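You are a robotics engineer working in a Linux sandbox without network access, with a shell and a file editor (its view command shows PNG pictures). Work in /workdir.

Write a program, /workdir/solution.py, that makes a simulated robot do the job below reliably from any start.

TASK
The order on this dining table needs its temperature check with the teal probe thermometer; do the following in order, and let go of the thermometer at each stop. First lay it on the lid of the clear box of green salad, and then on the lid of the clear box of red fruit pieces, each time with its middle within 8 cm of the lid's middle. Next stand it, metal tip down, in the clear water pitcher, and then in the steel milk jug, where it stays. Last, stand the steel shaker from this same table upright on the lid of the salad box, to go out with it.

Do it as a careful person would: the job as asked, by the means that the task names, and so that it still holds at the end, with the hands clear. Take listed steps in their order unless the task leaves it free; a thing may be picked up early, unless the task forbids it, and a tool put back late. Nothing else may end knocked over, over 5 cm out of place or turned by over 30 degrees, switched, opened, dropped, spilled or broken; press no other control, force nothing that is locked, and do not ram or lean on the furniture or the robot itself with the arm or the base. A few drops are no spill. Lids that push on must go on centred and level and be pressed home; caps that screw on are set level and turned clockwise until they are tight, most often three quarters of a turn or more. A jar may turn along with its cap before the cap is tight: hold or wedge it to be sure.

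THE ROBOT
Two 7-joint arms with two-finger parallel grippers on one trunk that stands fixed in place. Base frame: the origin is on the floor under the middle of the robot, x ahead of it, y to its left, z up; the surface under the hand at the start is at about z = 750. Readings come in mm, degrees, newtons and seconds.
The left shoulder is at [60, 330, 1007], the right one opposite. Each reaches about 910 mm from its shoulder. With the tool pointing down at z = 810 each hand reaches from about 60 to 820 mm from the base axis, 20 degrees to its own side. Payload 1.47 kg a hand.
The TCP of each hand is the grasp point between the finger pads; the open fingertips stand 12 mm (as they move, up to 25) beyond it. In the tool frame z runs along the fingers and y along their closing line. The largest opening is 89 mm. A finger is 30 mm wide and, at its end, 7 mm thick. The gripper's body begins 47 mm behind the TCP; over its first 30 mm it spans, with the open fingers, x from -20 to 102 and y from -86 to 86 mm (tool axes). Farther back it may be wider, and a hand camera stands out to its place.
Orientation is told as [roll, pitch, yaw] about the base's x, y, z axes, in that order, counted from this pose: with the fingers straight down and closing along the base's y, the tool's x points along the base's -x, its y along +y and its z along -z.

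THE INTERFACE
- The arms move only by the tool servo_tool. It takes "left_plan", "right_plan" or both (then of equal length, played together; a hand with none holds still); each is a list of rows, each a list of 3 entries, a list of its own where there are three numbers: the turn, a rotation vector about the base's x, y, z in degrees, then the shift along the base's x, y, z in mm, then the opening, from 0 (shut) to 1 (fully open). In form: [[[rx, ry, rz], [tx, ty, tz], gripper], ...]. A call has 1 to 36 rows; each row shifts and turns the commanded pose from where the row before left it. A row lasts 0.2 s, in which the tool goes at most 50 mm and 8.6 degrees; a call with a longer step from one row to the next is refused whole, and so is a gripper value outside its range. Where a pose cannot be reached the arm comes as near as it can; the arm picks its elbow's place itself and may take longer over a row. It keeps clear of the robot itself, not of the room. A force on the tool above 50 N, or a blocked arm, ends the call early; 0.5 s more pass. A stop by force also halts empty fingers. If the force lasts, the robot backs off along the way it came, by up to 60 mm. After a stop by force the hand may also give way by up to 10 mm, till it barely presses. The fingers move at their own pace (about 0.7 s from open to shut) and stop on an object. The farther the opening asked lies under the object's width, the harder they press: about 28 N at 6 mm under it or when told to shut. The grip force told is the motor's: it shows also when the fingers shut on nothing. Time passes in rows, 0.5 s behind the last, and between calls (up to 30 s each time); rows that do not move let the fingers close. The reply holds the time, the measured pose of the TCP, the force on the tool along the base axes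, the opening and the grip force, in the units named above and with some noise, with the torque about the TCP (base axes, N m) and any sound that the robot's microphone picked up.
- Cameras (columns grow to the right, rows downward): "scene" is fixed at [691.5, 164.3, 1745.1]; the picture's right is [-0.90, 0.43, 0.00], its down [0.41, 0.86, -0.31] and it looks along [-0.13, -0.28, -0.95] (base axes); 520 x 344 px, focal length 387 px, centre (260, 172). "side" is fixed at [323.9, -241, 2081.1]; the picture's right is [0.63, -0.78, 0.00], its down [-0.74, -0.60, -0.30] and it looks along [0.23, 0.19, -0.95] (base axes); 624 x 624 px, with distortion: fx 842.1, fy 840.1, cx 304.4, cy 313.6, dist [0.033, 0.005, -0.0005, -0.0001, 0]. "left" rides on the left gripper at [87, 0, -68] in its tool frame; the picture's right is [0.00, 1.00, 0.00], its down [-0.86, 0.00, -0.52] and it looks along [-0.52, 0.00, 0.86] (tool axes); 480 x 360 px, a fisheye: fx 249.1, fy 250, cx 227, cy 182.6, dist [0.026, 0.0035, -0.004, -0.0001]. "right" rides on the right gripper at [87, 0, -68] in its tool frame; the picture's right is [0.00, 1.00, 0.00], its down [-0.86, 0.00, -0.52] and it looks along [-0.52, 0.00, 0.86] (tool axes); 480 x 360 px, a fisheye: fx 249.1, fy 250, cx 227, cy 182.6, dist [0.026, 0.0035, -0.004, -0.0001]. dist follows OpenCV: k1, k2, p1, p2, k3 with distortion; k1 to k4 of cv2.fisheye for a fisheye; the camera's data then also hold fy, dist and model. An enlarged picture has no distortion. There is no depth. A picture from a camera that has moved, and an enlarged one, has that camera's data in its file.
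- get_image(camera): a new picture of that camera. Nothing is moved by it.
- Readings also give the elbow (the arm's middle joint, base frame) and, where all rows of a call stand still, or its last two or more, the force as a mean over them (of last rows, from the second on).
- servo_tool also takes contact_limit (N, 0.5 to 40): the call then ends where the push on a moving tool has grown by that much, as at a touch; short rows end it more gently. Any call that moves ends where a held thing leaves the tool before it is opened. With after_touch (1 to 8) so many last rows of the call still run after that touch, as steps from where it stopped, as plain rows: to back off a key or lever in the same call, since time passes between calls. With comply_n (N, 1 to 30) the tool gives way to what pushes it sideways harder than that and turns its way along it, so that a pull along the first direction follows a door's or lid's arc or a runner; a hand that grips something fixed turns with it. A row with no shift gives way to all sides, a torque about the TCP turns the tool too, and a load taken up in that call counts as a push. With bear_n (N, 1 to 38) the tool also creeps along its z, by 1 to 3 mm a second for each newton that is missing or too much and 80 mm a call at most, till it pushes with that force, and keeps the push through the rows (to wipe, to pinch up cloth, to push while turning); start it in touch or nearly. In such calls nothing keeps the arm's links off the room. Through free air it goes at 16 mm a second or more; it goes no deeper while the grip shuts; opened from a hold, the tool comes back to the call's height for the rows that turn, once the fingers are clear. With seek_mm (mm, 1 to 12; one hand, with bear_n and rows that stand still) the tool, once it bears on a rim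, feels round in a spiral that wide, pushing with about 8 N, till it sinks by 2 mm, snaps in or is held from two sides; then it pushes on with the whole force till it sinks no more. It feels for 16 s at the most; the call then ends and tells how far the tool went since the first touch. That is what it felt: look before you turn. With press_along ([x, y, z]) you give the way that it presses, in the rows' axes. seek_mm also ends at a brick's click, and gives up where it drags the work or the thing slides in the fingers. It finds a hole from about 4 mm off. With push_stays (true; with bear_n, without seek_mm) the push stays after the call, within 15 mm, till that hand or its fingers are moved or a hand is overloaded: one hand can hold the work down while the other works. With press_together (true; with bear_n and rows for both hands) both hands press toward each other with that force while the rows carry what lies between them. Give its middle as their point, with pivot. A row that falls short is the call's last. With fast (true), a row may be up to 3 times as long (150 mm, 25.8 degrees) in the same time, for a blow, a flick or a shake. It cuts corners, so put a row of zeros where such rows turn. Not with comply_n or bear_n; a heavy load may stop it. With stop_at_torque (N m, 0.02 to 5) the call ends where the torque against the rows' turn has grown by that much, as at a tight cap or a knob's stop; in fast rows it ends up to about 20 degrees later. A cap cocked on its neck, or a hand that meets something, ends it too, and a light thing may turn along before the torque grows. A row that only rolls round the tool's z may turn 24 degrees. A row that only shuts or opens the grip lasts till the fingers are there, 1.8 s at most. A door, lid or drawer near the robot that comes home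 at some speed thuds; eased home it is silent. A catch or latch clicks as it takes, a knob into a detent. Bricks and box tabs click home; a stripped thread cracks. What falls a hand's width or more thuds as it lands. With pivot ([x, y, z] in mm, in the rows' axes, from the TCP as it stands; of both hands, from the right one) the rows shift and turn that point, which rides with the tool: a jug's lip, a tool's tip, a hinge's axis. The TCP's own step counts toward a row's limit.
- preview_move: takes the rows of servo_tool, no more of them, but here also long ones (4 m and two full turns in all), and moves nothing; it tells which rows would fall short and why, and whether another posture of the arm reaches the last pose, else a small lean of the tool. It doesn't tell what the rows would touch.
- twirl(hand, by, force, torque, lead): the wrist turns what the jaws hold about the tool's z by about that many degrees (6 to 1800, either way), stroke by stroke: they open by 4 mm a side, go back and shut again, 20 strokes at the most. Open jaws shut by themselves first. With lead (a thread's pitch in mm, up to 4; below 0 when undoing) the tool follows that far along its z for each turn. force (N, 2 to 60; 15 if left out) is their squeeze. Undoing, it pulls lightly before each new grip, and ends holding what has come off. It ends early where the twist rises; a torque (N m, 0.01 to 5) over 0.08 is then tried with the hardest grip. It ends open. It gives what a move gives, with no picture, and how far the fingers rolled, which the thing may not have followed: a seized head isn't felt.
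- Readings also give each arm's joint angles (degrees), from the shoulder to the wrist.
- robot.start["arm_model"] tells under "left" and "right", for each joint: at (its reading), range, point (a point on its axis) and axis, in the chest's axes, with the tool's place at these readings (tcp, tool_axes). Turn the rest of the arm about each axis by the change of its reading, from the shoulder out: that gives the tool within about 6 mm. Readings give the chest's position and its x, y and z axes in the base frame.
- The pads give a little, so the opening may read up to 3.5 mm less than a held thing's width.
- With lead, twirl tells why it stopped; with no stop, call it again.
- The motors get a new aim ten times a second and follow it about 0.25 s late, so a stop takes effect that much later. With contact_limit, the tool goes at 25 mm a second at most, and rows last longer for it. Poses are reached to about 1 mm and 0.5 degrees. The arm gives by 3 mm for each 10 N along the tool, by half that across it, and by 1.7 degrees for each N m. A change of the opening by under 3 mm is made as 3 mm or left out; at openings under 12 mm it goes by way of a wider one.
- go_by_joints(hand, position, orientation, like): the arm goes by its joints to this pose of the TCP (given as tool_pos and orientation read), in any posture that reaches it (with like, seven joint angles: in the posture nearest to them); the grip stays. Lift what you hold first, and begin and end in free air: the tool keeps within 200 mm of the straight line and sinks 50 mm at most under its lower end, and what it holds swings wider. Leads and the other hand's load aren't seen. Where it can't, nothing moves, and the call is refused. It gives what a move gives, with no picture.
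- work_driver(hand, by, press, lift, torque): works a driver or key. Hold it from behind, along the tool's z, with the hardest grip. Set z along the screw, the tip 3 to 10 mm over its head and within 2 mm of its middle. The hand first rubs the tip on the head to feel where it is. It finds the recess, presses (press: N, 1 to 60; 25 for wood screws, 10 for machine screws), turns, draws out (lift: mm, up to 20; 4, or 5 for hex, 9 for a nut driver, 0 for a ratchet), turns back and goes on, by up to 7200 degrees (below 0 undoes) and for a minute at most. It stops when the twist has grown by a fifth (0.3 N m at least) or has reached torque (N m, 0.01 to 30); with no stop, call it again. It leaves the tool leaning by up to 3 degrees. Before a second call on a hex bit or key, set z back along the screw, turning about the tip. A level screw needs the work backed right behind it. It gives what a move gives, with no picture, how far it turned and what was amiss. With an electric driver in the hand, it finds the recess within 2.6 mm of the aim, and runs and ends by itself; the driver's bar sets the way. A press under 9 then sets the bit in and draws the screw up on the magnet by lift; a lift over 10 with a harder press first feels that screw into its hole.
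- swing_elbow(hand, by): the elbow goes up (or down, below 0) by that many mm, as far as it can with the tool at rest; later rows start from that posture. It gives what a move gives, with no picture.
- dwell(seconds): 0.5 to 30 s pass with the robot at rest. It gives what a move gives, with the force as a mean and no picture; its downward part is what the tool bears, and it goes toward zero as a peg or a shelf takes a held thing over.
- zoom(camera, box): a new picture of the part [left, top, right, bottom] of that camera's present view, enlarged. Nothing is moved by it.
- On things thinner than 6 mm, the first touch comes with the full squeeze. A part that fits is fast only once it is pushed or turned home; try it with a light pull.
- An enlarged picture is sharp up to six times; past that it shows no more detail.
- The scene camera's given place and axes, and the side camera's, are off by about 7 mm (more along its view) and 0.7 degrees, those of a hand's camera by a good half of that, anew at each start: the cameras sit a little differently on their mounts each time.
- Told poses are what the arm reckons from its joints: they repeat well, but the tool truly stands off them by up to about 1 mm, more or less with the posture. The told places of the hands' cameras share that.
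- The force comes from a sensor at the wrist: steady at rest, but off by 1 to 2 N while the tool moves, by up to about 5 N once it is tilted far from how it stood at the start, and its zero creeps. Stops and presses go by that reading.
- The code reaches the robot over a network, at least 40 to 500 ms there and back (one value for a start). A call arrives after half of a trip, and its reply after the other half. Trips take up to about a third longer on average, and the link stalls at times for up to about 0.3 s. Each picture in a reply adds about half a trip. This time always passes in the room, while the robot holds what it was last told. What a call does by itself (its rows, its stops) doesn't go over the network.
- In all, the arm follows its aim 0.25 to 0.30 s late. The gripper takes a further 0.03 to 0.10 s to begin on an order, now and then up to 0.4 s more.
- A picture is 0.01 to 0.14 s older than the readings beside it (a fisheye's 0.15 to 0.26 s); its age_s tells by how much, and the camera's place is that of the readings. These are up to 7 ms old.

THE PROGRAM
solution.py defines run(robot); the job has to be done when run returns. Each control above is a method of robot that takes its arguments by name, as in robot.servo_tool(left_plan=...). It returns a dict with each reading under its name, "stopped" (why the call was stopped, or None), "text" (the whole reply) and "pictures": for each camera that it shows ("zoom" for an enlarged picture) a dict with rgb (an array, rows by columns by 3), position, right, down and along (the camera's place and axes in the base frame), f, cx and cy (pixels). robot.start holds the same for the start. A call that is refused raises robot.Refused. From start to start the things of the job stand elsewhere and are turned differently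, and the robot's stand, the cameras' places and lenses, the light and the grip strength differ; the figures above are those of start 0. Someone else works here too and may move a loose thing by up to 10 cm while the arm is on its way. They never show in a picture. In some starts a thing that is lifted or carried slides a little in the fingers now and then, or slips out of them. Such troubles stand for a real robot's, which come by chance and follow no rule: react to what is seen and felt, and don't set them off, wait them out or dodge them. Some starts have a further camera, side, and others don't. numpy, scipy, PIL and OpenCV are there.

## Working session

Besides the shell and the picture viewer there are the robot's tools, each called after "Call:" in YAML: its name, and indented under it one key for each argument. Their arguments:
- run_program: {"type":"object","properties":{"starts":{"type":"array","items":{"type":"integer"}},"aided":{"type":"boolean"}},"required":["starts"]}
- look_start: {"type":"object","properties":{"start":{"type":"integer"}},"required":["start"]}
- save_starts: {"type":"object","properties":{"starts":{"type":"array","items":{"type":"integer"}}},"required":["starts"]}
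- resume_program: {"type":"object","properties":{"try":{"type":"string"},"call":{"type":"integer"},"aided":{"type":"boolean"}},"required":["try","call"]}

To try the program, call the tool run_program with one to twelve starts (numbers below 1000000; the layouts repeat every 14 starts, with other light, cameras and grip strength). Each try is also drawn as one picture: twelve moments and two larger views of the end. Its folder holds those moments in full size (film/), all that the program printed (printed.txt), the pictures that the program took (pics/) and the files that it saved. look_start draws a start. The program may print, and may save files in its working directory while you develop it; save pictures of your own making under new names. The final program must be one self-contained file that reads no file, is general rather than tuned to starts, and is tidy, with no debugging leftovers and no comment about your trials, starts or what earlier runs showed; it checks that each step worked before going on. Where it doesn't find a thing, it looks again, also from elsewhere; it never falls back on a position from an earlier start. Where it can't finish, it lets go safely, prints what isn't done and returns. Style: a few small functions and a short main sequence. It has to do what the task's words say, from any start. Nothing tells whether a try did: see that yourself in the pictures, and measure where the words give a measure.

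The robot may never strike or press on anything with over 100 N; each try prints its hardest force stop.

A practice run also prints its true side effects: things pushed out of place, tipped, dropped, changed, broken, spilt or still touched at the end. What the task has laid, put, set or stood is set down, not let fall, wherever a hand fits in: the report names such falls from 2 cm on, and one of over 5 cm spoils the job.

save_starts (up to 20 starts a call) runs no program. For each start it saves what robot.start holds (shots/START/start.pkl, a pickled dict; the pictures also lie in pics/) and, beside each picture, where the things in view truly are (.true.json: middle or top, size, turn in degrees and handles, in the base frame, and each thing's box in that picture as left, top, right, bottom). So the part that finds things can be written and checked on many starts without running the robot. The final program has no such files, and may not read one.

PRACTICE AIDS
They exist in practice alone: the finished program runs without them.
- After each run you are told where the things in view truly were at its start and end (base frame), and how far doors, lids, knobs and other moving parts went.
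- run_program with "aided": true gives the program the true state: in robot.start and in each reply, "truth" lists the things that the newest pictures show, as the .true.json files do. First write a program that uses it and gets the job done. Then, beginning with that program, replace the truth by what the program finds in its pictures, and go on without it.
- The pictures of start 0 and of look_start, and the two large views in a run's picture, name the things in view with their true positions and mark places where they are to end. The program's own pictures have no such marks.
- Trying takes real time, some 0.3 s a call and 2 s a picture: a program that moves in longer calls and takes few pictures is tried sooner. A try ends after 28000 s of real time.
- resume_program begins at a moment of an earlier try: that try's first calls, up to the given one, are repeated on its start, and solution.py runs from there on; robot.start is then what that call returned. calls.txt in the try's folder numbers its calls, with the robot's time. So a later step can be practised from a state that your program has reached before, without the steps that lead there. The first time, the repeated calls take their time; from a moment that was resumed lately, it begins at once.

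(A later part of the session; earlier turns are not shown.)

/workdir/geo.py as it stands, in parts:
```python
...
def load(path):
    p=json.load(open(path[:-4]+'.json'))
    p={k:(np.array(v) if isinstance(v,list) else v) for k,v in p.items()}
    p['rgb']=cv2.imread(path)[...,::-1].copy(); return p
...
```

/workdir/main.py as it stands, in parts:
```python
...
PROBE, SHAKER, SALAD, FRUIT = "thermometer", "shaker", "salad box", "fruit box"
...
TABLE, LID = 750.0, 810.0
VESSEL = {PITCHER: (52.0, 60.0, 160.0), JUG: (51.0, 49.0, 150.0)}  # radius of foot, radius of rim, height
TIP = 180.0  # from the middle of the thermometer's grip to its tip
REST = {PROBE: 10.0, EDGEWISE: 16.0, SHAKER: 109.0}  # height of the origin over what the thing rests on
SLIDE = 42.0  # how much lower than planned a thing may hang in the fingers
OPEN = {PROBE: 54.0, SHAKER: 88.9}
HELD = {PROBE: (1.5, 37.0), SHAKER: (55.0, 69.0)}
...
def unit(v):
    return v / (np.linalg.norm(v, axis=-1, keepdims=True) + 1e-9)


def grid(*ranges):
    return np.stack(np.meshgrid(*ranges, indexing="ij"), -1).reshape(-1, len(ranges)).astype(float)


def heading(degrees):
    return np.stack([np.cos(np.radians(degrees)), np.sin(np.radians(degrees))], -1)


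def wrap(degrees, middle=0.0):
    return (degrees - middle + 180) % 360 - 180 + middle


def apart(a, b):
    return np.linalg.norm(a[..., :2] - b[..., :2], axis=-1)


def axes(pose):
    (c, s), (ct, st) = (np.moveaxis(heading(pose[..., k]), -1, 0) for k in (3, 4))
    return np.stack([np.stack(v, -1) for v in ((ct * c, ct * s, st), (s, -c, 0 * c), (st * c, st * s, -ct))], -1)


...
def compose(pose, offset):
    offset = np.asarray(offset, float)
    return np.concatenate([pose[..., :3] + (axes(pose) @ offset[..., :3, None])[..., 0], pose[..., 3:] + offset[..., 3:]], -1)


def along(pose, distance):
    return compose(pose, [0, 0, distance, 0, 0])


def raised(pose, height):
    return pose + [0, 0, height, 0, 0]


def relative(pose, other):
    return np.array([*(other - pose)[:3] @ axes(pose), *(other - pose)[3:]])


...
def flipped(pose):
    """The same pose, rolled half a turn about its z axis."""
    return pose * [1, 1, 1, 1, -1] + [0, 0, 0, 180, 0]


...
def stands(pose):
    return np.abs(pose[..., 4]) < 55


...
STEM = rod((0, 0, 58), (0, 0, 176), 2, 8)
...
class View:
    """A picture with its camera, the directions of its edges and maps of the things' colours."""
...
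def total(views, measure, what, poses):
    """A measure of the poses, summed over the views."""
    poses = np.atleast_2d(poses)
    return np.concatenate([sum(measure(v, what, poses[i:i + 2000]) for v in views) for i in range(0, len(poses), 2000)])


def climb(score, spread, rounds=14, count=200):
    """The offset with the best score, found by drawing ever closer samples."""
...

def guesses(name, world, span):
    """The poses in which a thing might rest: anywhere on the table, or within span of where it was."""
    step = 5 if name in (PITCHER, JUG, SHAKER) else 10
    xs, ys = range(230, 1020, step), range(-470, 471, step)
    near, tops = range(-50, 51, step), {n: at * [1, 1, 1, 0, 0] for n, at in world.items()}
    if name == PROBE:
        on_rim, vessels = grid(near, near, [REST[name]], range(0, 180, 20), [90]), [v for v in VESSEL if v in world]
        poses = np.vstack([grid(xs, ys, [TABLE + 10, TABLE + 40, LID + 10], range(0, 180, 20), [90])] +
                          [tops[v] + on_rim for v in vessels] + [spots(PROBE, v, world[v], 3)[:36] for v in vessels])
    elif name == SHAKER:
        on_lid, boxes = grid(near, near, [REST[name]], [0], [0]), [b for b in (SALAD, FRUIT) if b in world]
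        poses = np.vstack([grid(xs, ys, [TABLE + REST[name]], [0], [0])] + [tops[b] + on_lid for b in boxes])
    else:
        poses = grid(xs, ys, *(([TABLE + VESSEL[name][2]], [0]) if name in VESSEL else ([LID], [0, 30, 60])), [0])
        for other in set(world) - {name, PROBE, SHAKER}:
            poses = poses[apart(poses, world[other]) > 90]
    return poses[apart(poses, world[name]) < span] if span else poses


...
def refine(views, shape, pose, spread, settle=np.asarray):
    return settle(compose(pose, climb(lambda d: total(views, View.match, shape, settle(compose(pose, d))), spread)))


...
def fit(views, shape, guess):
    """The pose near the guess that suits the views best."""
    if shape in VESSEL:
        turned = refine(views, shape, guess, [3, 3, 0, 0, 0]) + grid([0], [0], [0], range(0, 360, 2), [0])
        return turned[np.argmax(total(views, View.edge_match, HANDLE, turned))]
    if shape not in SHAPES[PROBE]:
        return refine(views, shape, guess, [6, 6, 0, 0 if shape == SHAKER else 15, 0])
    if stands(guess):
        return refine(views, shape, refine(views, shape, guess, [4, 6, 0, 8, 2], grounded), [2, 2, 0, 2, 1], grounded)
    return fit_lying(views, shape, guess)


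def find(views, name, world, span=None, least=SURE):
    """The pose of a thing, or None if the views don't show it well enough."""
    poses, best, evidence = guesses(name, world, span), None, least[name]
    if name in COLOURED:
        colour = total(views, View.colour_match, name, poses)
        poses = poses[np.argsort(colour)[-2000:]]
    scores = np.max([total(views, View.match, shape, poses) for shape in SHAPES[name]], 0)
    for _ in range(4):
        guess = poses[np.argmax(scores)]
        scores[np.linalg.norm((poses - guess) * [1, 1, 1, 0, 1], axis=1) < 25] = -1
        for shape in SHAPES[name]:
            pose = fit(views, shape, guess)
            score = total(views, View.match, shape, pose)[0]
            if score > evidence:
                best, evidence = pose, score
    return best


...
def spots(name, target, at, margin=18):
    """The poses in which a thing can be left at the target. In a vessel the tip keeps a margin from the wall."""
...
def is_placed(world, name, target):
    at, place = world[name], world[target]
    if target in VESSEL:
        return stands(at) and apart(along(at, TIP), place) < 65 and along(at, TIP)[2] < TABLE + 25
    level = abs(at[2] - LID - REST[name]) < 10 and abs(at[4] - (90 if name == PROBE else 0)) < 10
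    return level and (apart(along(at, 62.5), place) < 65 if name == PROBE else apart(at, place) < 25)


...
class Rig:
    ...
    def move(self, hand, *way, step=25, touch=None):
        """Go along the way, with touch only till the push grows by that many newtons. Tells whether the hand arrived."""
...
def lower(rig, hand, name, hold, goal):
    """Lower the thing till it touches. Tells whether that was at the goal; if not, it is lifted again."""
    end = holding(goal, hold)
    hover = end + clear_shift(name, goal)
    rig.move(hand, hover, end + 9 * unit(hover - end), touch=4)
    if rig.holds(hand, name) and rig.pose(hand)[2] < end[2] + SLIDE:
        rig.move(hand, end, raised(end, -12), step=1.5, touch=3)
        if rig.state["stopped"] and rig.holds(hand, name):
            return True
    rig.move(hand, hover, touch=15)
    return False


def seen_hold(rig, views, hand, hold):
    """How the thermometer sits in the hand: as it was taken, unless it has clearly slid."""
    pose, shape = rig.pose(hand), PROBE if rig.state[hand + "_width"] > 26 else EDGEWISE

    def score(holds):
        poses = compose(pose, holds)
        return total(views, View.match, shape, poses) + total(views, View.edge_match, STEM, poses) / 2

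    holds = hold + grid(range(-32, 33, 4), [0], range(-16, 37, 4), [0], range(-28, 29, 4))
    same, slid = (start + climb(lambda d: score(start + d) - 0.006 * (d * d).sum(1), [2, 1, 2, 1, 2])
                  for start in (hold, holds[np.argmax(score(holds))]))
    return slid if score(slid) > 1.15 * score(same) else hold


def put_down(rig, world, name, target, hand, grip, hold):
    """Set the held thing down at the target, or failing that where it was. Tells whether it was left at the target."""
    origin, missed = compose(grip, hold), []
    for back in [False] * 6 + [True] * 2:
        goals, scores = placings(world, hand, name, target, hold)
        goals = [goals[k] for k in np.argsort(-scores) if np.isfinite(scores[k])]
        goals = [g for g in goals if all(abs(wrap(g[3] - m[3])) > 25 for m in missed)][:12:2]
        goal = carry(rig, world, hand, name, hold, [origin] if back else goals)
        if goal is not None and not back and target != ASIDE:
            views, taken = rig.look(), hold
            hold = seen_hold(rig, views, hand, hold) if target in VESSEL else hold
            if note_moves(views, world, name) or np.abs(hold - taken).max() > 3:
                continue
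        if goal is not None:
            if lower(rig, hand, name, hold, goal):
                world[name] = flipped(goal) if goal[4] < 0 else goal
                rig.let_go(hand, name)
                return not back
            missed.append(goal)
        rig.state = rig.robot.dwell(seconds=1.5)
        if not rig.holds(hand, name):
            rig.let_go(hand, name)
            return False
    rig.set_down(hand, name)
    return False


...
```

```bash
cd /workdir && cat dbg.py peek.py drop.py odd.sh; ls runs | tail -40; cat runs/015_start106/calls.txt | sed -n 100,145p | cut -c1-260
```

```text
# ---- debug tail
import pickle as _pk, time as _tm
_N = open("notes.txt", "w"); _LOG = []; _TRUE = {}; _RIG = []
def _note(*a): print(*a, file=_N, flush=True)
def _r(v): return None if v is None else np.round(np.asarray(v, float), 1).tolist()
_AGE = {}
def _truth(ts):
    for t in ts or []:
        if "centre" not in t: continue
        n = {"probe thermometer": PROBE, "oregano shaker": SHAKER}.get(t["name"], t["name"]); c = np.array(t["centre"], float)
        _AGE[n] = len(_LOG)
        if n == PROBE:
            d = unit(c - t["handles"][0]); _TRUE[n] = np.array([*(c - 62.5 * d), np.degrees(np.arctan2(d[1], d[0])), np.degrees(np.arccos(-d[2]))])
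        elif n == SHAKER: _TRUE[n] = np.array([c[0], c[1], c[2] + 44, 0, t.get("tilt", 0)])
        elif n in VESSEL:
            d = unit(np.array(t["handles"][0][:2]) - c[:2]); _TRUE[n] = np.array([*(c[:2] - 29 * d), c[2] + VESSEL[n][2] / 2, np.degrees(np.arctan2(d[1], d[0])), 0])
        elif n in (SALAD, FRUIT): _TRUE[n] = np.array([c[0], c[1], LID, t["yaw"], 0])
def _picture(self, camera):
    q = self.robot.get_image(camera=camera); _truth(q.get("truth")); p = q["pictures"][camera]; p["id"] = len(_LOG)
    _LOG.append(dict(cam=camera, pic=p, truth=q.get("truth"), true=dict(_TRUE), poses={h: self.pose(h) for h in SIDE}, clock=self.state["clock"])); _RIG[:] = [self]
    return p
Rig.picture = _picture
_CALLS = []
def _wrap(name, show):
    f = globals()[name]
    def g(*a):
        t = _tm.time(); pre = show(a, None, True); out = f(*a); s = show(a, out, False)
        if s: _note(s, "(%.1fs)" % (_tm.time() - t))
        return out
    globals()[name] = g
def _sfind(a, out, pre):
    if pre or len(a) > 4: return
    views, name = a[:2]; _CALLS.append(dict(f="find", ids=[v.picture.get("id") for v in views], name=name, world=dict(a[2]), span=a[3:] and a[3], out=out))
    s = "    find %s %s %s" % (name, [v.picture.get("id") for v in views], _r(out))
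    if out is not None:
        s += " ev %s" % np.round([max(float(v.match(k, out[None])[0]) for k in SHAPES[name]) for v in views], 2).tolist()
        if name in _TRUE and _AGE[name] >= views[0].picture["id"]:
            d = out - _TRUE[name]; d[3] = 0 if name == SHAKER else (d[3] + 45) % 90 - 45 if name in (SALAD, FRUIT) else wrap(d[3]); s += " err %s%s" % (_r(d), " BAD" * int(np.abs(d).max() > 8))
    return s
_wrap("find", _sfind)
_wrap("go_to_grasp", lambda a, o, pre: None if pre else "%s -> %s: %s t=%.0f" % (a[2], a[3], o and (o[0], _r(o[1]), _r(o[2])), a[0].state["clock"]))
_wrap("pick_up", lambda a, o, pre: None if pre else "  pick %s width %s" % (o, a[0].state[a[3] + "_width"]))
def _sstill(a, o, pre):
    if pre: return
    _CALLS.append(dict(f="still", ids=[a[0].picture.get("id")], name=a[1], at=a[2], out=o))
    return "    still %s [%s]" % (o, a[0].picture.get("id"))
_wrap("is_still_at", _sstill)
_wrap("carry", lambda a, o, pre: None if pre else "  carry %s width %s" % (_r(o), a[0].state[a[2] + "_width"]))
def _slower(a, o, pre):
    rig, hand, name, hold, goal = a
    if pre:
        _CALLS.append(dict(f="hover", ids=list(range(len(_LOG) - 3, len(_LOG))), name=name, hand=hand, hold=hold, pose=rig.pose(hand), goal=goal))
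        if name in _TRUE and name == PROBE and _AGE[name] >= len(_LOG) - 3 and np.abs(_LOG[-1]["poses"][hand] - rig.pose(hand)).max() < 3:
            h = rig.pose(hand); T = _TRUE[name] if abs(wrap(_TRUE[name][3] - h[3])) < 90 else flipped(_TRUE[name]); d = relative(h, T) - hold; d[3] = wrap(d[3]); _note("    true slide", _r(d))
        return
    return "  lower %s off %s" % (o, _r(rig.pose(hand) - unwound(hand, holding(goal, hold))))
_wrap("lower", _slower)
_wrap("seen_hold", lambda a, o, pre: None if pre or o is a[3] else "    SLID %s" % _r(o - a[3]))
_W = {}
def _smoves(a, o, pre):
    if pre: _W.clear(); _W.update(a[1]); return
    return "\n".join("    MOVED %s %s -> %s true %s" % (n, _r(_W[n]), _r(a[1][n]), _r(_TRUE.get(n))) for n in _W if a[1][n] is not _W[n])
_wrap("note_moves", _smoves)
_wrap("is_placed", lambda a, o, pre: None if pre else "  placed %s" % o)
_mv = Rig.move
def _move(self, hand, *way, **k):
    ok = _mv(self, hand, *way, **k)
    if not ok and k.get("step") != 1.5: _note("    move", hand, "short by", _r(unwound(hand, way[-1]) - self.pose(hand)), str(self.state["stopped"])[:110], self.state[hand + "_width"], "t", self.state["clock"])
    return ok
Rig.move = _move
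_re = Rig.reaches
def _reaches(self, hand, *way):
    ok = _re(self, hand, *way)
    if not ok: _note("    no reach", hand, _r(way[-1]))
    return ok
Rig.reaches = _reaches
def _attempt(self, control, **k):
    try: self.state = control(**k)
    except self.robot.Refused as x:
        _note("    refused", k, str(x)[:160]); return False
    return True
Rig.attempt = _attempt
_run = run
def run(robot):
    try: _run(robot)
    finally: _pk.dump(dict(log=_LOG, calls=_CALLS, shifts=_RIG[0].shifts), open("log.pkl", "wb"))


def run(robot):
    rig = Rig(robot); print(robot.start["text"][:900])
    for cam in ("left", "right", "scene"): rig.picture(cam)
    for h in SIDE: print(h, _r(rig.pose(h)), robot.start[h + "_width"])
    for n, at in _TRUE.items(): print(n, _r(at))
    print("tip", _r(along(_TRUE[PROBE], TIP)))
    for h in SIDE: print("hold", h, _r(relative(rig.pose(h), _TRUE[PROBE])), _r(relative(rig.pose(h), flipped(_TRUE[PROBE]))))
    _pk.dump(dict(log=_LOG), open("log.pkl", "wb"))


# ---- practice only: provoked drops
_DR = dict(n=0, rng=None, name=None, shaker=0)
_mv2 = Rig.move
_carry = carry
def carry(rig, world, hand, name, hold, goals):
    _DR["name"] = name
    try: return _carry(rig, world, hand, name, hold, goals)
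    finally: _DR["name"] = None
def _move2(self, hand, *way, **k):
    name = _DR["name"]
    if _DR["rng"] is None: _DR["rng"] = np.random.default_rng(int(self.robot.start["pictures"]["scene"]["rgb"].sum()) % 100000 + 1)
    rng = _DR["rng"]
    if name and (name == PROBE and _DR["n"] < 4 and rng.random() < 0.55):
        _DR["n"] += 1; _DR["shaker"] += name == SHAKER
        rows = self.rows(hand, way, 25); rows = rows[:min(36, rng.integers(2, len(rows) + 1))]
        self.state = self.robot.servo_tool(**{hand + "_plan": rows})
        _note("    DROP", name, _r(self.pose(hand)))
        self.jaws(hand, 88.9); self.robot.dwell(seconds=1); self.jaws(hand, 0)
        return False
    return _mv2(self, hand, *way, **k)
Rig.move = _move2
#!/bin/bash
for d in runs/$1_start*; do echo == $d; grep -E "DROP|BAD|SLID|MOVED|short|False|None t|refused|no reach|carry None|find (therm|shaker).*None|-> table" $d/notes.txt | cut -c1-175; grep "true slide" $d/notes.txt | tr -d '[],' | awk '{for(i=3;i<=7;i++) if($i>6||$i<-6){print; break}}'; cat $d/printed.txt | cut -c1-200; done
012_start50
012_start51
012_start52
013_start42
013_start44
013_start47
013_start49
013_start53
013_start54
013_start55
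013_start56
014_start55
014_start57
014_start58
014_start59
014_start60
014_start61
014_start62
014_start63
014_start64
014_start65
014_start66
014_start67
015_start100
015_start101
015_start102
015_start103
015_start104
015_start105
015_start106
015_start107
015_start108
015_start109
015_start110
015_start111
016_start105
016_start106
016_start109
017_start106
018_start106
100 227.0 s get_image
101 229.1 s servo_tool
102 230.5 s servo_tool
103 230.9 s preview_move
104 238.1 s servo_tool
105 238.3 s get_image
106 238.7 s get_image
107 239.1 s get_image
108 248.7 s servo_tool
109 251.3 s servo_tool
110 252.5 s servo_tool
111 256.9 s servo_tool
112 257.1 s get_image
113 257.5 s get_image
114 257.9 s get_image
115 264.5 s servo_tool
116 268.3 s go_by_joints
117 272.1 s go_by_joints
118 272.4 s preview_move
119 274.7 s servo_tool
120 275.0 s preview_move
121 276.0 s servo_tool
122 276.9 s servo_tool
123 277.2 s get_image
124 277.6 s get_image
125 278.0 s get_image
126 287.4 s servo_tool
127 287.6 s get_image
128 289.7 s servo_tool
129 293.1 s servo_tool
130 293.5 s preview_move
131 297.4 s servo_tool
132 297.6 s get_image
133 298.0 s get_image
134 298.4 s get_image
135 307.6 s servo_tool
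136 309.1 s servo_tool
137 310.2 s servo_tool
138 314.6 s servo_tool
139 314.9 s get_image
140 315.2 s get_image
141 315.6 s get_image
142 325.9 s go_by_joints
143 328.5 s go_by_joints
144 328.8 s preview_move
145 330.9 s servo_tool
```

```bash
cd /workdir && ls runs/017_start106 runs/018_start106 runs/015_start106; cat runs/017_start106/printed.txt; cat runs/018_start106/printed.txt; grep -n "milk jug" runs/016_start106/notes.txt; tail -40 runs/016_start106/notes.txt | cut -c1-200
```

```text
runs/015_start106:
calls.txt
film.png
printed.txt
solution.py

runs/017_start106:
calls.txt
film
film.png
log.pkl
notes.txt
pics
printed.txt
solution.py

runs/018_start106:
calls.txt
film
film.png
log.pkl
notes.txt
pics
printed.txt
solution.py
clock: 307.5
left_tool_pos: [653.2, 8.8, 1007.9]
left_orientation: [0.1, 13.2, 150.2]
left_contact_force: [0.2, -0.2, 0.6]
left_ft_torque: [0.08, 0.09, 0.02]
left_width: 32.0
left_gripper_force: 27.8
left_joint angles: [42.3, 31.6, -20.2, 72.7, 12.6, 64.4, -7.9]
left_elbow: [217.1, 212.1, 1231.2]
right_tool_pos: [350.0, -449.8, 1120.3]
right_orientation: [-0.3, 62.0, -130.3]
right_contact_force: [-0.6, 0.5, -1.4]
right_ft_torque: [0.15, -0.19, -0.09]
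right_width: 54.1
right_gripper_force: 0.1
right_joint angles: [-15.0, -39.3, -36.2, 138.1, 40.2, 82.7, -101.3]
right_elbow: [-96.0, -319.8, 1260.0]
left joints allow a turn about the tool's z of: [180.0, -200.0]
chest position: [0.1, 0.1, 1007.2]
chest axes: [[1.0, 0.0, 0.0], [0.0, 1.0, 0.0], [0.0, 0.0, 1.0]]
stopped in row 4 (left hand): the force on the tool changed by as much as was asked; the commanded pose now lies on the row's line, a
left [653.2, 8.8, 1007.9, -29.8, 13.2] 32.0
right [350.0, -449.8, 1120.3, 50.0, 62.0] 54.1
thermometer [665.3, 2.2, 955.4, -31.0, 14.8]
salad box [587.0, 184.0, 810.0, 138.0, 0.0]
fruit box [402.0, 164.0, 810.0, 118.0, 0.0]
shaker [390.0, 330.0, 859.0, 0.0, 0.0]
milk jug [705.9, -25.6, 900.0, 30.1, 0.0]
water pitcher [490.0, -200.0, 910.0, -90.0, 0.0]
tip [704.8, -21.5, 781.4, -31.0, 14.8]
hold left [1.4, -0.3, 54.2, -1.1, 1.6] [1.4, -0.3, 54.2, 178.9, -28.0]
hold right [112.1, -49.4, 562.1, -80.9, -47.2] [112.1, -49.4, 562.1, 99.1, -76.8]
clock: 295.9
left_tool_pos: [629.7, 22.0, 1149.5]
left_orientation: [0.2, 13.3, 150.2]
left_contact_force: [0.5, -0.5, -0.7]
left_ft_torque: [0.09, 0.08, 0.02]
left_width: 32.0
left_gripper_force: 27.8
left_joint angles: [39.7, 32.0, -22.1, 48.2, 13.4, 88.3, -6.6]
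left_elbow: [224.1, 220.1, 1230.2]
right_tool_pos: [350.0, -449.8, 1120.3]
right_orientation: [-0.3, 62.0, -130.3]
right_contact_force: [-0.6, 0.4, -1.5]
right_ft_torque: [0.16, -0.2, -0.09]
right_width: 54.1
right_gripper_force: 0.1
right_joint angles: [-15.0, -39.3, -36.2, 138.1, 40.2, 82.8, -101.3]
right_elbow: [-96.0, -319.8, 1260.0]
left joints allow a turn about the tool's z of: [170.0, -190.0]
chest position: [0.1, 0.1, 1007.2]
chest axes: [[1.0, 0.0, 0.0], [0.0, 1.0, 0.0], [0.0, 0.0, 1.0]]
left [629.7, 22.0, 1149.5, -29.8, 13.3] 32.0
right [350.0, -449.8, 1120.3, 50.0, 62.0] 54.1
thermometer [641.2, 15.3, 1097.1, -29.4, 15.8]
salad box [587.0, 184.0, 810.0, 138.0, 0.0]
fruit box [402.0, 164.0, 810.0, 118.0, 0.0]
shaker [390.0, 330.0, 859.0, 0.0, 0.0]
milk jug [705.9, -25.6, 900.0, 30.1, 0.0]
water pitcher [490.0, -200.0, 910.0, -90.0, 0.0]
tip [683.8, -8.7, 923.9, -29.4, 15.8]
hold left [0.9, 0.1, 54.0, 0.5, 2.5] [0.9, 0.1, 54.0, 180.5, -29.1]
hold right [234.7, -76.2, 490.7, -79.3, -46.2] [234.7, -76.2, 490.7, 100.7, -77.8]
5:    find milk jug [0, 2, 4, 1, 3, 5] [708.7, -24.0, 900.0, 30.0, 0.0] ev [0.65, 1.26, 0.32, 0.45, 1.16, 0.33] err [2.8, 1.5, 0.0, -0.1, 0.0] (0.8s)
34:thermometer -> milk jug: ('left', [433.7, -165.0, 954.3, -29.3, 20.4], [6.6, 0.0, 49.4, 0.0, 10.0]) t=235 (33.8s)
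  pick True width 32.0 (46.9s)
  carry [418.7, 151.1, 820.0, 300.0, -90.0] width 32.0 (13.2s)
    true slide [-0.8, -0.5, 0.9, 0.1, 0.2]
  lower True off [0.2, -0.9, 0.6, 0.1, -0.2] (13.7s)
    find thermometer [24, 25, 26] [420.4, 151.1, 820.0, 119.9, 90.0] ev [1.59, 0.29, 0.37] err [2.2, 0.2, 0.0, -0.0, 0.0] (5.4s)
  placed True (0.0s)
thermometer -> water pitcher: ('right', [444.5, 109.3, 840.1, 119.9, 50.0], [15.6, 0.0, 49.9, 0.0, 40.0]) t=168 (28.3s)
    find thermometer [27, 28, 29] [422.2, 153.4, 820.0, 120.1, 90.0] ev [0.99, 0.67, 1.23] err [4.0, 2.6, 0.0, 0.1, 0.0] (4.8s)
    still True [30] (0.0s)
  pick True width 32.0 (40.8s)
  carry [457.5, -176.6, 917.3, 330.0, 25.6] width 32.0 (15.9s)
    true slide [0.0, -1.2, 0.1, 0.4, -0.4]
  lower True off [0.7, -0.4, -0.0, -0.0, 0.1] (29.2s)
    find thermometer [34, 35, 36] [454.1, -176.5, 910.3, 330.7, 30.4] ev [0.1, 1.34, 1.58] err [-0.1, -1.3, -1.2, -0.4, 1.1] (4.8s)
  placed True (0.0s)
thermometer -> milk jug: ('left', [433.7, -165.0, 954.3, -29.3, 20.4], [6.6, 0.0, 49.4, 0.0, 10.0]) t=235 (33.8s)
    find thermometer [37, 38, 39] [455.7, -174.9, 910.7, 331.5, 30.1] ev [1.58, 0.58, 1.52] err [1.5, 0.3, -0.8, 0.4, 0.8] (4.3s)
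    still True [40] (0.0s)
  pick True width 32.0 (48.7s)
  carry [675.5, -4.9, 920.3, 330.0, 23.3] width 32.0 (10.6s)
    true slide [-0.9, -0.5, -3.0, 0.7, -0.5]
  lower True off [-0.2, 0.2, 5.5, -0.3, 0.2] (31.0s)
    find thermometer [44, 45, 46] [675.9, -4.1, 913.6, 329.1, 28.3] ev [1.41, 0.05, 0.0] err [0.8, 0.1, -0.8, -0.3, 0.6] (4.7s)
  placed True (0.0s)
shaker -> salad box: ('right', [392.5, 330.3, 860.7, 60.0, 30.0], [0.0, 0.0, 2.0, 0.0, -30.0]) t=297 (34.1s)
    find shaker [47, 48, 49] [447.3, 342.6, 859.0, 0.0, 0.0] ev [1.26, 0.82, 1.15] err [2.3, 0.6, 0.0, 0.0, 0.0] (0.4s)
  pick False width 88.7 (14.6s)
    find shaker [50, 51, 52] [447.3, 342.7, 859.0, 0.0, 0.0] ev [1.26, 0.82, 1.16] err [2.3, 0.7, 0.0, 0.0, 0.0] (0.5s)
shaker -> salad box: ('left', [447.0, 342.7, 861.0, -0.0, 10.0], [0.0, 0.0, 2.0, 0.0, -10.0]) t=318 (27.3s)
    find shaker [53, 54, 55] [445.1, 343.9, 859.0, 0.0, 0.0] ev [1.27, 0.04, 0.28] err [0.1, 1.9, 0.0, 0.0, 0.0] (0.4s)
    still True [56] (0.0s)
  pick True width 63.6 (36.1s)
  carry [593.4, 181.5, 919.0, 340.0, 0.0] width 63.6 (9.9s)
  lower True off [0.2, 0.0, 1.2, 0.0, -0.4] (17.0s)
    find shaker [60, 61, 62] [593.5, 180.7, 919.0, 0.0, 0.0] ev [1.24, 0.03, 0.19] err [1.5, 0.7, 0.0, 0.0, 0.0] (0.4s)
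  placed True (0.0s)
    find thermometer [63, 64, 65] [674.6, -2.8, 917.9, 326.3, 25.2] ev [0.43, 0.06, 0.96] err [-0.4, 1.5, 3.5, -3.0, -2.4] (4.9s)
  placed True (0.0s)
    find shaker [66, 67, 68] [598.3, 177.8, 919.0, 0.0, 0.0] ev [1.25, 0.05, 0.73] err [6.3, -2.2, 0.0, 0.0, 0.0] (0.5s)
  placed True (0.0s)
```

```bash
cd /workdir && ls -la runs/016_start106 runs/018_start106/log.pkl; cat > /tmp/sh.py <<'E'
import pickle, numpy as np, sys
sys.path.insert(0, '/workdir')
from main import *
L = pickle.load(open('runs/018_start106/log.pkl','rb'))['log']
S = pickle.load(open('runs/016_start106/log.pkl','rb'))['shifts']
views = [View(e['pic'], S[e['cam']]) for e in L]
pose = L[-1]['poses']['left']; hold = np.array([6.6,0,49.4,0,10]); shape=PROBE
def score(holds):
    poses = compose(pose, holds)
    return total(views, View.match, shape, poses) + total(views, View.edge_match, STEM, poses) / 2
holds = hold + grid(range(-32, 33, 4), [0], range(-16, 37, 4), [0], range(-28, 29, 4))
same, slid = (start + climb(lambda d: score(start + d) - 0.006 * (d * d).sum(1), [2, 1, 2, 1, 2]) for start in (hold, holds[np.argmax(score(holds))]))
print(same.round(1), score(same), slid.round(1), score(slid), score(hold), score(np.array([0.9,0.1,54,0.5,2.5])))
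E
python3 /tmp/sh.py
```

```text
-rw-r--r-- 1 agent agent 1579639 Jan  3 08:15 runs/018_start106/log.pkl

runs/016_start106:
total 37168
drwxr-xr-x   4 agent agent     4096 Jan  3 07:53 .
drwxr-xr-x 107 agent agent     4096 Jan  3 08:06 ..
-rw-r--r--   1 agent agent     3715 Jan  1  1970 calls.txt
drwxr-xr-x   2 agent agent     4096 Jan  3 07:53 film
-rw-r--r--   1 agent agent  1697676 Jan  1  1970 film.png
-rw-r--r--   1 agent agent 36278847 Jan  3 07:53 log.pkl
-rw-r--r--   1 agent agent     4551 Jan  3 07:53 notes.txt
drwxr-xr-x   2 agent agent     4096 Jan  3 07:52 pics
-rw-r--r--   1 agent agent        0 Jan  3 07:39 printed.txt
-rw-r--r--   1 agent agent    45177 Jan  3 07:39 solution.py
[ 3.6 -0.8 49.6  1.1  3.5] [1.71619775] [-13.1  -0.6  69.2   1.3   9.2] [1.65261143] [0.55131043] [1.08380422]
```

```bash
cd /workdir && ls runs/*/log.pkl | wc -l; ls runs/*/log.pkl | tr '\n' ' '; df -h /workdir | tail -1; cat > /tmp/sh2.py <<'E'
import pickle, numpy as np, sys, glob
sys.path.insert(0, '/workdir')
from main import *
for f in sorted(glob.glob('runs/*/log.pkl')):
    D = pickle.load(open(f,'rb'))
    if 'calls' not in D or 'shifts' not in D: continue
    L, S = D['log'], D['shifts']
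    for c in D['calls']:
        if c['f'] != 'hover' or c['name'] != PROBE or not stands(c['goal']): continue
        es = [L[i] for i in c['ids']]
        if PROBE not in es[-1].get('true', {}): continue
        pose, hold = c['pose'], c['hold']
        if np.abs(es[-1]['poses'][c['hand']] - pose).max() > 3: continue
        T = es[-1]['true'][PROBE]; T = T if abs(wrap(T[3]-pose[3])) < 90 else flipped(T)
        th = relative(pose, T); th[3] = wrap(th[3])
        views = [View(e['pic'], S[e['cam']]) for e in es]
        def score(holds):
            poses = compose(pose, holds)
            return total(views, View.match, PROBE, poses) + total(views, View.edge_match, STEM, poses) / 2
        same = hold + climb(lambda d: score(hold + d) - 0.006 * (d * d).sum(1), [2, 1, 2, 1, 2])
        tip = lambda h, d=TIP: along(compose(pose, h), d)[:3]
        e = lambda h, d=TIP: ((tip(h, d) - tip(th, d)) @ axes(compose(pose, hold))).round(0)
        print(f[5:-8], 'hold err tip', e(hold), 'same err tip', e(same), 'neck', e(same, 54), 'dsame', (same-hold).round(1), 'sc %.2f %.2f' % (score(hold)[0], score(same)[0]), flush=True)
E
python3 /tmp/sh2.py
```

```text
69
runs/005_start0/log.pkl runs/005_start1/log.pkl runs/005_start10/log.pkl runs/005_start11/log.pkl runs/005_start2/log.pkl runs/005_start3/log.pkl runs/005_start4/log.pkl runs/005_start5/log.pkl runs/005_start6/log.pkl runs/005_start7/log.pkl runs/005_start8/log.pkl runs/005_start9/log.pkl runs/006_start0/log.pkl runs/006_start1/log.pkl runs/006_start5/log.pkl runs/006_start8/log.pkl runs/008_start0/log.pkl runs/008_start1/log.pkl runs/008_start2/log.pkl runs/008_start3/log.pkl runs/008_start4/log.pkl runs/008_start5/log.pkl runs/008_start6/log.pkl runs/008_start7/log.pkl runs/009_start10/log.pkl runs/009_start8/log.pkl runs/009_start9/log.pkl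 runs/010_start11/log.pkl runs/010_start20/log.pkl runs/010_start22/log.pkl runs/010_start23/log.pkl runs/010_start24/log.pkl runs/010_start25/log.pkl runs/010_start26/log.pkl runs/010_start27/log.pkl runs/010_start28/log.pkl runs/010_start29/log.pkl runs/010_start30/log.pkl runs/011_start22/log.pkl runs/011_start31/log.pkl runs/011_start32/log.pkl runs/011_start33/log.pkl runs/011_start34/log.pkl runs/011_start35/log.pkl runs/011_start36/log.pkl runs/011_start37/log.pkl runs/011_start38/log.pkl runs/011_start39/log.pkl runs/011_start40/log.pkl runs/013_start42/log.pkl runs/013_start54/log.pkl runs/013_start56/log.pkl runs/014_start55/log.pkl runs/014_start57/log.pkl runs/014_start58/log.pkl runs/014_start59/log.pkl runs/014_start60/log.pkl runs/014_start61/log.pkl runs/014_start62/log.pkl runs/014_start63/log.pkl runs/014_start64/log.pkl runs/014_start65/log.pkl runs/014_start66/log.pkl runs/014_start67/log.pkl runs/016_start105/log.pkl runs/016_start106/log.pkl runs/016_start109/log.pkl runs/017_start106/log.pkl runs/018_start106/log.pkl /dev/vda        252G  3.5G   78G   5% /
009_start10 hold err tip [-2.  5.  1.] same err tip [ 2.  2. -0.] neck [ 0.  1. -0.] dsame [ 0.1 -0.3 -1.8  2.3  1. ] sc 1.38 2.13
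009_start10 hold err tip [4. 0. 0.] same err tip [ 5. -0.  2.] neck [1. 1. 2.] dsame [ 1.9  0.3  1.1  0.7 -0.2] sc 1.38 1.65
009_start8 hold err tip [ 1. -1.  1.] same err tip [-3. -1. -0.] neck [-0.  0. -0.] dsame [-0.4  0.4 -0.9  0.7 -1.1] sc 2.22 2.47
009_start8 hold err tip [ 4. -1. -2.] same err tip [-0. -2. -1.] neck [ 0. -2. -1.] dsame [ 0.2 -1.3  0.9  0.3 -1.3] sc 1.18 2.27
009_start9 hold err tip [-3.  3. -1.] same err tip [-1.  1. -0.] neck [-0.  1. -0.] dsame [ 0.7  0.5 -0.   1.4  0.5] sc 2.40 2.65
009_start9 hold err tip [ 3.  3. -0.] same err tip [ 2. -0.  0.] neck [ 1. -1.  0.] dsame [ 0.5 -1.1  0.   1.8 -0.4] sc 1.33 2.13
010_start11 hold err tip [ 7. -0. -2.] same err tip [-1.  0. -1.] neck [ 0.  0. -1.] dsame [ 0.1  1.2  1.7  0.6 -2.1] sc 2.04 2.81
010_start11 hold err tip [-0. -0.  2.] same err tip [-0. -2.  0.] neck [ 0. -0.  0.] dsame [ 2.4  0.5 -1.8  1.5 -0.6] sc 1.79 2.16
010_start20 hold err tip [ 0. -1. -0.] same err tip [-2.  1.  2.] neck [-3.  0.  2.] dsame [-1.1  0.2  4.3 -1.1  0.3] sc 1.74 2.56
010_start20 hold err tip [-2.  2. -1.] same err tip [-1. -0.  1.] neck [-1.  0.  1.] dsame [0.3 0.3 1.2 2.  0.3] sc 1.74 2.32
010_start23 hold err tip [-0.  2. -1.] same err tip [ 4.  0. -1.] neck [ 2.  0. -0.] dsame [ 1.2  0.1 -0.5  1.5  0.8] sc 2.14 2.90
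010_start23 hold err tip [ 2. -2. -3.] same err tip [-1. -1. -1.] neck [ 1. -1. -1.] dsame [ 0.3 -0.2  1.4 -0.7 -1.2] sc 2.32 2.85
010_start24 hold err tip [10.  2. -0.] same err tip [-1.  1. -2.] neck [ 2.  1. -2.] dsame [-0.9  0.4 -1.4  1.2 -3.5] sc 1.36 1.97
010_start24 hold err tip [ 4.  1. -1.] same err tip [-0.  0. -0.] neck [ 1.  1. -0.] dsame [-0.1  0.6  1.2  0.8 -1.4] sc 1.43 1.97
010_start25 hold err tip [1. 2. 1.] same err tip [ 7.  1. -1.] neck [ 3.  1. -1.] dsame [ 0.7  0.5 -2.9  0.8  1.3] sc 2.01 2.74
010_start25 hold err tip [ 3.  4. -2.] same err tip [ 3.  2. -2.] neck [ 2.  2. -2.] dsame [-1.7  0.1 -0.8  1.7  0.4] sc 1.48 2.01
010_start26 hold err tip [ 1.  5. -1.] same err tip [ 2.  4. -1.] neck [ 0.  1. -1.] dsame [ 0.7 -0.1  0.1  0.9  0.1] sc 2.57 2.86
010_start26 hold err tip [ 4.  1. -1.] same err tip [ 5. -1. -1.] neck [ 4. -2. -1.] dsame [ 1.5 -0.7  0.7  1.1  0.1] sc 2.40 3.17
010_start27 hold err tip [-1.  1.  1.] same err tip [ 0. -1.  0.] neck [0. 0. 0.] dsame [ 0.4  0.1 -0.9  1.6  0.1] sc 1.86 2.16
010_start27 hold err tip [ 7. -2. 13.] same err tip [-1. -2. 11.] neck [-4. -1. 11.] dsame [ 0.9 -0.8 -1.6 -0.7 -2.8] sc 0.90 1.21
010_start28 hold err tip [ 9.  3. -3.] same err tip [0. 2. 1.] neck [-2.  0.  1.] dsame [ 0.5 -0.4  5.5  0.8 -1.3] sc 1.65 2.32
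010_start28 hold err tip [12. -0. -1.] same err tip [-0.  1. -1.] neck [ 1.  1. -1.] dsame [-1.   1.3  0.1  0.2 -3.6] sc 0.70 2.00
010_start29 hold err tip [4. 4. 1.] same err tip [12.  1.  0.] neck [1. 0. 0.] dsame [ 0.6 -1.2 -1.1  1.4  2.3] sc 1.70 2.51
010_start29 hold err tip [1. 0. 1.] same err tip [ 2. -1.  2.] neck [ 0. -0.  2.] dsame [ 2.   0.2  0.4  1.3 -0.2] sc 2.38 3.14
010_start30 hold err tip [ 0.  2. -0.] same err tip [ 0. -0. -0.] neck [-0. -0. -0.] dsame [-0.7 -0.1  0.6  1.8  0.4] sc 2.54 2.81
010_start30 hold err tip [4. 4. 2.] same err tip [ 4. -2.  1.] neck [ 2. -1.  1.] dsame [ 0.5 -2.2 -1.1  2.7 -0.2] sc 1.08 2.06
011_start22 hold err tip [-0.  2. -1.] same err tip [ 2.  1. -2.] neck [ 1.  1. -2.] dsame [ 0.9  0.3 -2.   1.  -0. ] sc 2.21 2.55
011_start22 hold err tip [ 8. -1. -3.] same err tip [ 2. -4. -1.] neck [ 3. -2. -1.] dsame [-0.6 -0.9  2.3  1.4 -1.5] sc 1.77 2.74
011_start31 hold err tip [ 3.  5. -0.] same err tip [ 7.  0. -1.] neck [ 3.  0. -1.] dsame [ 0.2 -0.5 -1.3  3.1  1. ] sc 2.36 2.96
011_start31 hold err tip [2. 0. 2.] same err tip [-8. -2.  5.] neck [-1. -1.  5.] dsame [ 2.7 -1.3  3.5  0.4 -4. ] sc 1.84 2.77
011_start32 hold err tip [ 2.  1. -1.] same err tip [-0.  1.  0.] neck [-1.  1.  0.] dsame [ 0.3  0.4  1.2  0.8 -0.7] sc 1.98 2.34
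011_start32 hold err tip [ 1.  0. -0.] same err tip [-2. -0.  1.] neck [-0.  0.  1.] dsame [-0.2  0.2  1.   0.8 -0.9] sc 1.82 2.05
011_start33 hold err tip [3. 1. 0.] same err tip [ 7. -0. -0.] neck [ 2.  0. -0.] dsame [-0.9  0.8  0.3  1.5  1.6] sc 2.09 2.27
011_start33 hold err tip [ 1.  1. -0.] same err tip [-1.  1.  0.] neck [-0.  0.  0.] dsame [ 0.4  0.7  0.6  0.8 -0.7] sc 1.73 2.05
011_start34 hold err tip [2. 6. 1.] same err tip [ 4.  3. -2.] neck [ 4.  2. -2.] dsame [ 0.9  0.3 -3.7  2.1 -0.2] sc 2.05 2.61
011_start34 hold err tip [-0.  5. -2.] same err tip [-10.   5.  -1.] neck [-2.  2. -1.] dsame [ 0.7  0.7  0.9  0.6 -3.4] sc 1.38 2.00
011_start35 hold err tip [ 1.  3. -1.] same err tip [-2.  3.  0.] neck [0. 2. 0.] dsame [ 0.8  1.   0.9  0.5 -1.2] sc 2.23 2.60
011_start35 hold err tip [ 7. -1.  1.] same err tip [ 2. -1.  1.] neck [ 0. -2.  1.] dsame [-0.6 -0.4 -0.6 -0.6 -1.5] sc 1.97 2.39
011_start36 hold err tip [1. 2. 0.] same err tip [-4.  2.  2.] neck [-2.  2.  2.] dsame [-0.2  1.2  2.2  0.8 -1.1] sc 2.39 2.84
011_start36 hold err tip [-0.  1. -0.] same err tip [ 0. -0.  1.] neck [-0. -0.  1.] dsame [ 0.9 -0.8  1.1  0.3 -0.1] sc 1.35 2.21
011_start37 hold err tip [-1.  3. -0.] same err tip [ 2.  1. -0.] neck [ 2.  1. -0.] dsame [ 1.4  0.4 -0.8  1.7  0.7] sc 2.18 2.89
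011_start37 hold err tip [-2. -1. -1.] same err tip [-4. -2.  0.] neck [ 0. -2.  0.] dsame [ 0.4 -1.2  0.7  0.1 -0.7] sc 1.79 3.01
011_start38 hold err tip [-0. -2. -1.] same err tip [ 2. -1. -0.] neck [ 0. -0. -0.] dsame [ 0.3  0.5  0.4 -0.8  0.6] sc 1.97 2.29
011_start38 hold err tip [ 1. -1. -1.] same err tip [ 0. -0.  0.] neck [1. 0. 0.] dsame [ 0.5  0.5  1.1 -0.  -0.2] sc 2.01 2.35
011_start39 hold err tip [27.  0.  1.] same err tip [12.  1. -2.] neck [ 5.  1. -3.] dsame [-4.8  0.9  0.6  0.5 -3.5] sc 1.22 2.16
011_start39 hold err tip [-7. -1.  4.] same err tip [2. 1. 1.] neck [-1.  0.  1.] dsame [-0.9  0.  -2.9 -1.4  2.8] sc 2.18 2.82
011_start39 hold err tip [1. 1. 1.] same err tip [-1. -1.  1.] neck [-1.  0.  1.] dsame [-0.  -0.3  0.1  1.3 -0.6] sc 1.62 2.09
011_start40 hold err tip [6. 4. 2.] same err tip [1. 2. 2.] neck [1. 1. 2.] dsame [-2.5  0.5  2.   1.9 -0.6] sc 1.79 2.65
011_start40 hold err tip [ 3.  3. -0.] same err tip [ 3. -0.  0.] neck [ 2. -1.  0.] dsame [-0.1 -1.5  0.7  1.6  0.2] sc 1.33 2.47
013_start42 hold err tip [ 6.  1. -0.] same err tip [ 5.  2. -2.] neck [ 0.  2. -2.] dsame [-2.7  0.8  1.1  0.   0.4] sc 1.39 2.13
013_start54 hold err tip [16. -2. -2.] same err tip [18. -1. -5.] neck [ 8.  0. -6.] dsame [-1.6  0.4 -2.5 -0.2  0.8] sc 1.84 2.12
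013_start54 hold err tip [ 4. -0. -2.] same err tip [-1. -5. -1.] neck [ 1. -3. -1.] dsame [ 0.7 -2.2  1.6  2.4 -1.8] sc 0.64 2.29
014_start55 hold err tip [-2.  1. -1.] same err tip [ 2.  1. -1.] neck [ 0.  1. -1.] dsame [ 0.3  0.7 -0.   0.5  1.3] sc 1.79 2.18
014_start55 hold err tip [-4.  1. -2.] same err tip [-3.  0. -1.] neck [-1.  1. -1.] dsame [ 1.1  0.2  1.   1.  -0.1] sc 1.76 2.16
014_start57 hold err tip [2. 2. 0.] same err tip [-2.  0.  1.] neck [0. 0. 1.] dsame [ 0.5  0.2  0.3  1.6 -1.3] sc 2.08 2.40
014_start57 hold err tip [ 2. -0.  1.] same err tip [ 3. -1.  1.] neck [ 1. -0.  1.] dsame [ 0.8  0.5 -0.5  0.8  0.1] sc 2.28 2.59
014_start58 hold err tip [23.  2.  0.] same err tip [5. 1. 0.] neck [5. 1. 0.] dsame [ 0.5  0.5  0.4  1.1 -5.8] sc 1.41 2.58
014_start58 hold err tip [4. 1. 3.] same err tip [-1. -1.  3.] neck [ 2. -1.  3.] dsame [-0.1 -1.3  0.2  0.2 -1.6] sc 0.99 1.84
014_start59 hold err tip [1. 3. 2.] same err tip [ 4. -0. -0.] neck [ 1.  0. -0.] dsame [-1.5 -0.1 -1.3  2.4  1.3] sc 2.21 3.08
014_start59 hold err tip [-1.  2.  2.] same err tip [0. 1. 1.] neck [ 0. -0.  1.] dsame [ 1.1 -1.4 -0.7 -1.1  0.1] sc 2.58 2.88
014_start60 hold err tip [-0.  4. -1.] same err tip [-2.  3. -0.] neck [-0.  2. -0.] dsame [ 0.4  1.   0.1  1.6 -0.5] sc 2.34 2.56
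014_start60 hold err tip [-0.  0. -2.] same err tip [ 1. -1.  1.] neck [0. 1. 1.] dsame [0.3 0.9 2.9 1.5 0.6] sc 1.38 1.85
014_start61 hold err tip [-2.  3. -0.] same err tip [ 5.  1. -1.] neck [ 1.  1. -1.] dsame [-0.5 -0.2 -0.6  1.6  2.2] sc 2.51 2.85
014_start61 hold err tip [-2. -1. -1.] same err tip [-1. -2. -1.] neck [-0.  0. -1.] dsame [1.1 0.2 0.  1.2 0.1] sc 1.47 1.72
014_start62 hold err tip [17. -1. -1.] same err tip [ 1. -1. -0.] neck [-1. -0. -0.] dsame [-2.6  0.3  3.3  0.7 -3.8] sc 1.43 3.16
014_start62 hold err tip [-2.  1. -1.] same err tip [-4.  1.  1.] neck [-2.  0.  1.] dsame [ 0.9  0.5  1.7  0.9 -0.7] sc 1.69 2.28
014_start63 hold err tip [ 1.  3. -0.] same err tip [ 1.  1. -1.] neck [-0.  1. -1.] dsame [-1.2  0.1  0.8  1.5  0.6] sc 2.80 3.17
014_start63 hold err tip [ 3.  0. -0.] same err tip [ 4. -1. -1.] neck [ 1. -0. -1.] dsame [ 1.1 -1.2 -0.6  0.3 -0. ] sc 1.86 2.68
014_start64 hold err tip [-1.  3. -1.] same err tip [-2.  4.  0.] neck [0. 2. 0.] dsame [ 1.2 -0.6  0.6 -1.1 -0.2] sc 2.13 2.32
014_start64 hold err tip [-3.  4. -0.] same err tip [2. 0. 0.] neck [ 1. -1.  0.] dsame [ 0.1 -1.1  0.6  1.7  1.4] sc 1.41 2.35
014_start65 hold err tip [-1.  3.  1.] same err tip [-6.  0.  2.] neck [-3. -0.  2.] dsame [-0.8 -1.5  2.7  0.8 -1. ] sc 1.62 2.36
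014_start65 hold err tip [ 1.  2. -0.] same err tip [ 1. -2.  1.] neck [ 1. -1.  1.] dsame [ 1.  -1.2  0.8  1.5 -0.1] sc 1.19 2.12
014_start66 hold err tip [26.  1.  1.] same err tip [ 8. -2. -2.] neck [ 5. -0. -3.] dsame [-2.6  0.  -0.7  3.1 -5.4] sc 1.40 2.37
014_start66 hold err tip [ 6. -1.  0.] same err tip [ 1. -2.  0.] neck [ 1. -1.  0.] dsame [ 0.4  0.9  0.2  1.3 -1.9] sc 1.79 2.33
014_start67 hold err tip [15.  0.  0.] same err tip [5. 0. 0.] neck [0. 1. 0.] dsame [-3.1  0.5  2.6  0.6 -2. ] sc 1.72 2.48
014_start67 hold err tip [20. -2. -2.] same err tip [ 7. -0. -1.] neck [ 3.  1. -1.] dsame [-1.2  0.8  1.3 -1.  -3.8] sc 0.68 1.43
016_start105 hold err tip [10. -3. -1.] same err tip [ 1. -3. -1.] neck [ 0. -1. -1.] dsame [-1.5  0.9  1.4  0.6 -2.3] sc 1.67 2.59
016_start105 hold err tip [-2. -2. -1.] same err tip [ 3. -1. -1.] neck [ 2. -1. -1.] dsame [-1.8 -0.5  0.9 -0.9  2.1] sc 1.96 2.42
016_start106 hold err tip [ 1.  2. -0.] same err tip [ 2. -1.  3.] neck [-1.  0.  3.] dsame [ 0.5 -0.2  3.5  1.5  0.9] sc 1.81 2.66
016_start106 hold err tip [2. 1. 3.] same err tip [ 2. -1.  2.] neck [ 2. -1.  2.] dsame [ 0.8 -1.1 -1.7  1.2 -0.4] sc 1.09 2.08
016_start109 hold err tip [ 1. -1.  1.] same err tip [ 1. -2.  3.] neck [-2. -0.  3.] dsame [-1.3  0.4  3.2  0.8  0.8] sc 1.52 1.82
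016_start109 hold err tip [3. 2. 1.] same err tip [0. 1. 3.] neck [-1. -0.  3.] dsame [-1.6 -0.6  1.2  0.3 -0.4] sc 0.75 0.98
```

```bash
cd /workdir && python3 - <<'E'
s = open('main.py').read()
def rep(a, b):
    global s
    assert s.count(a) == 1, (s.count(a), a)
    s = s.replace(a, b)
rep('''SLIDE = 42.0  # how much lower than planned a thing may hang in the fingers
''', '')
rep('''    return np.abs(pose[..., 4]) < 55
''', '''    return np.abs(pose[..., 4]) < 65


def is_caught(pose):
    """Whether an upright thermometer hangs with its tip off the bottom."""
    return stands(pose) and along(pose, TIP)[2] > TABLE + 25
''')
rep('''def guesses(name, world, span):''', '''def leaning_in(vessel, at):
    """Poses of a thermometer that leans on the rim, with its tip on the bottom or caught higher up on the far wall."""
    caught, radius = at * [1, 1, 1, 0, 0] + grid([0], [0], [6], range(0, 360, 10), range(40, 65, 6)), VESSEL[vessel][1] - 2
    caught[:, :2] -= radius * heading(caught[:, 3])
    caught = compose(caught, np.outer(2 * radius / heading(caught[:, 4])[:, 1] - TIP, [0, 0, 1, 0, 0]))
    return np.vstack([spots(PROBE, vessel, at, 3)[:36], caught])


def guesses(name, world, span):''')
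rep('[spots(PROBE, v, world[v], 3)[:36] for v in vessels])', '[leaning_in(v, world[v]) for v in vessels])')
rep('''    if stands(guess):
        return refine(''', '''    if is_caught(guess):
        return refine(views, shape, refine(views, shape, guess, [5, 6, 6, 8, 4]), [2, 2, 2, 2, 2])
    if stands(guess):
        return refine(''')
rep('''            score = total(views, View.match, shape, pose)[0]
''', '''            score = total(views, View.match, shape, pose)[0] * (0.8 if name == PROBE and is_caught(guess) else 1)
''')
rep('''        return stands(at) and apart(along(at, TIP), place) < 65 and along(at, TIP)[2] < TABLE + 25
''', '''        return stands(at) and apart(along(at, TIP), place) < 65 and not is_caught(at)
''')
rep('''    rig.move(hand, hover, end + 9 * unit(hover - end), touch=4)
    if rig.holds(hand, name) and rig.pose(hand)[2] < end[2] + SLIDE:
''', '''    early = 15 if name == PROBE and stands(goal) else 42  # a thing may hang lower than planned, or meet a vessel's rim
    rig.move(hand, hover, raised(end, 45), raised(end, 9), touch=4)
    if rig.holds(hand, name) and rig.pose(hand)[2] < end[2] + early:
''')
rep('''    """How the thermometer sits in the hand: as it was taken, unless it has clearly slid."""''',
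    '''    """How the thermometer sits in the hand: near to how it was taken, unless it has clearly slid."""''')
rep('''1.15 * score(same) else hold''', '''1.15 * score(same) else same''')
rep('''np.abs(hold - taken).max() > 3:''', '''np.abs(hold - taken).max() > 5:''')
open('main.py', 'w').write(s)
E
cat ev7.py; grep -n SLIDE main.py dbg.py
```

```text
import sys,glob,time
from ov import *
runs=[d for p in sys.argv[2:] for d in sorted(glob.glob(f'runs/{p}_start*'))][int(sys.argv[1])::2]
for d in runs:
    D=pickle.load(open(d+'/log.pkl','rb'))
    for c in D['calls']:
        if c['f']!='find' or c['name'] not in LOAD or c['span']!=250: continue
        n=c['name']; e=D['log'][c['ids'][-1]]
        if not any(t['name']=={PROBE:'probe thermometer',SHAKER:'oregano shaker'}[n] and 'centre' in t for j in c['ids'] for t in D['log'][j]['truth'] or []): continue
        T=e['true'][n]; V=[view(D,j) for j in c['ids']]; t=time.process_time()
        out=find(V,n,c['world'])
        def err(o):
            if o is None: return np.full(5,99.)
            x=o-T; x[3]=wrap(x[3])*(n==PROBE); return x
        print(d[5:],c['ids'][0],int(stands(T)),*err(c['out']).round(1),*err(out).round(1),round(T[2]),round(time.process_time()-t),flush=True)
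```

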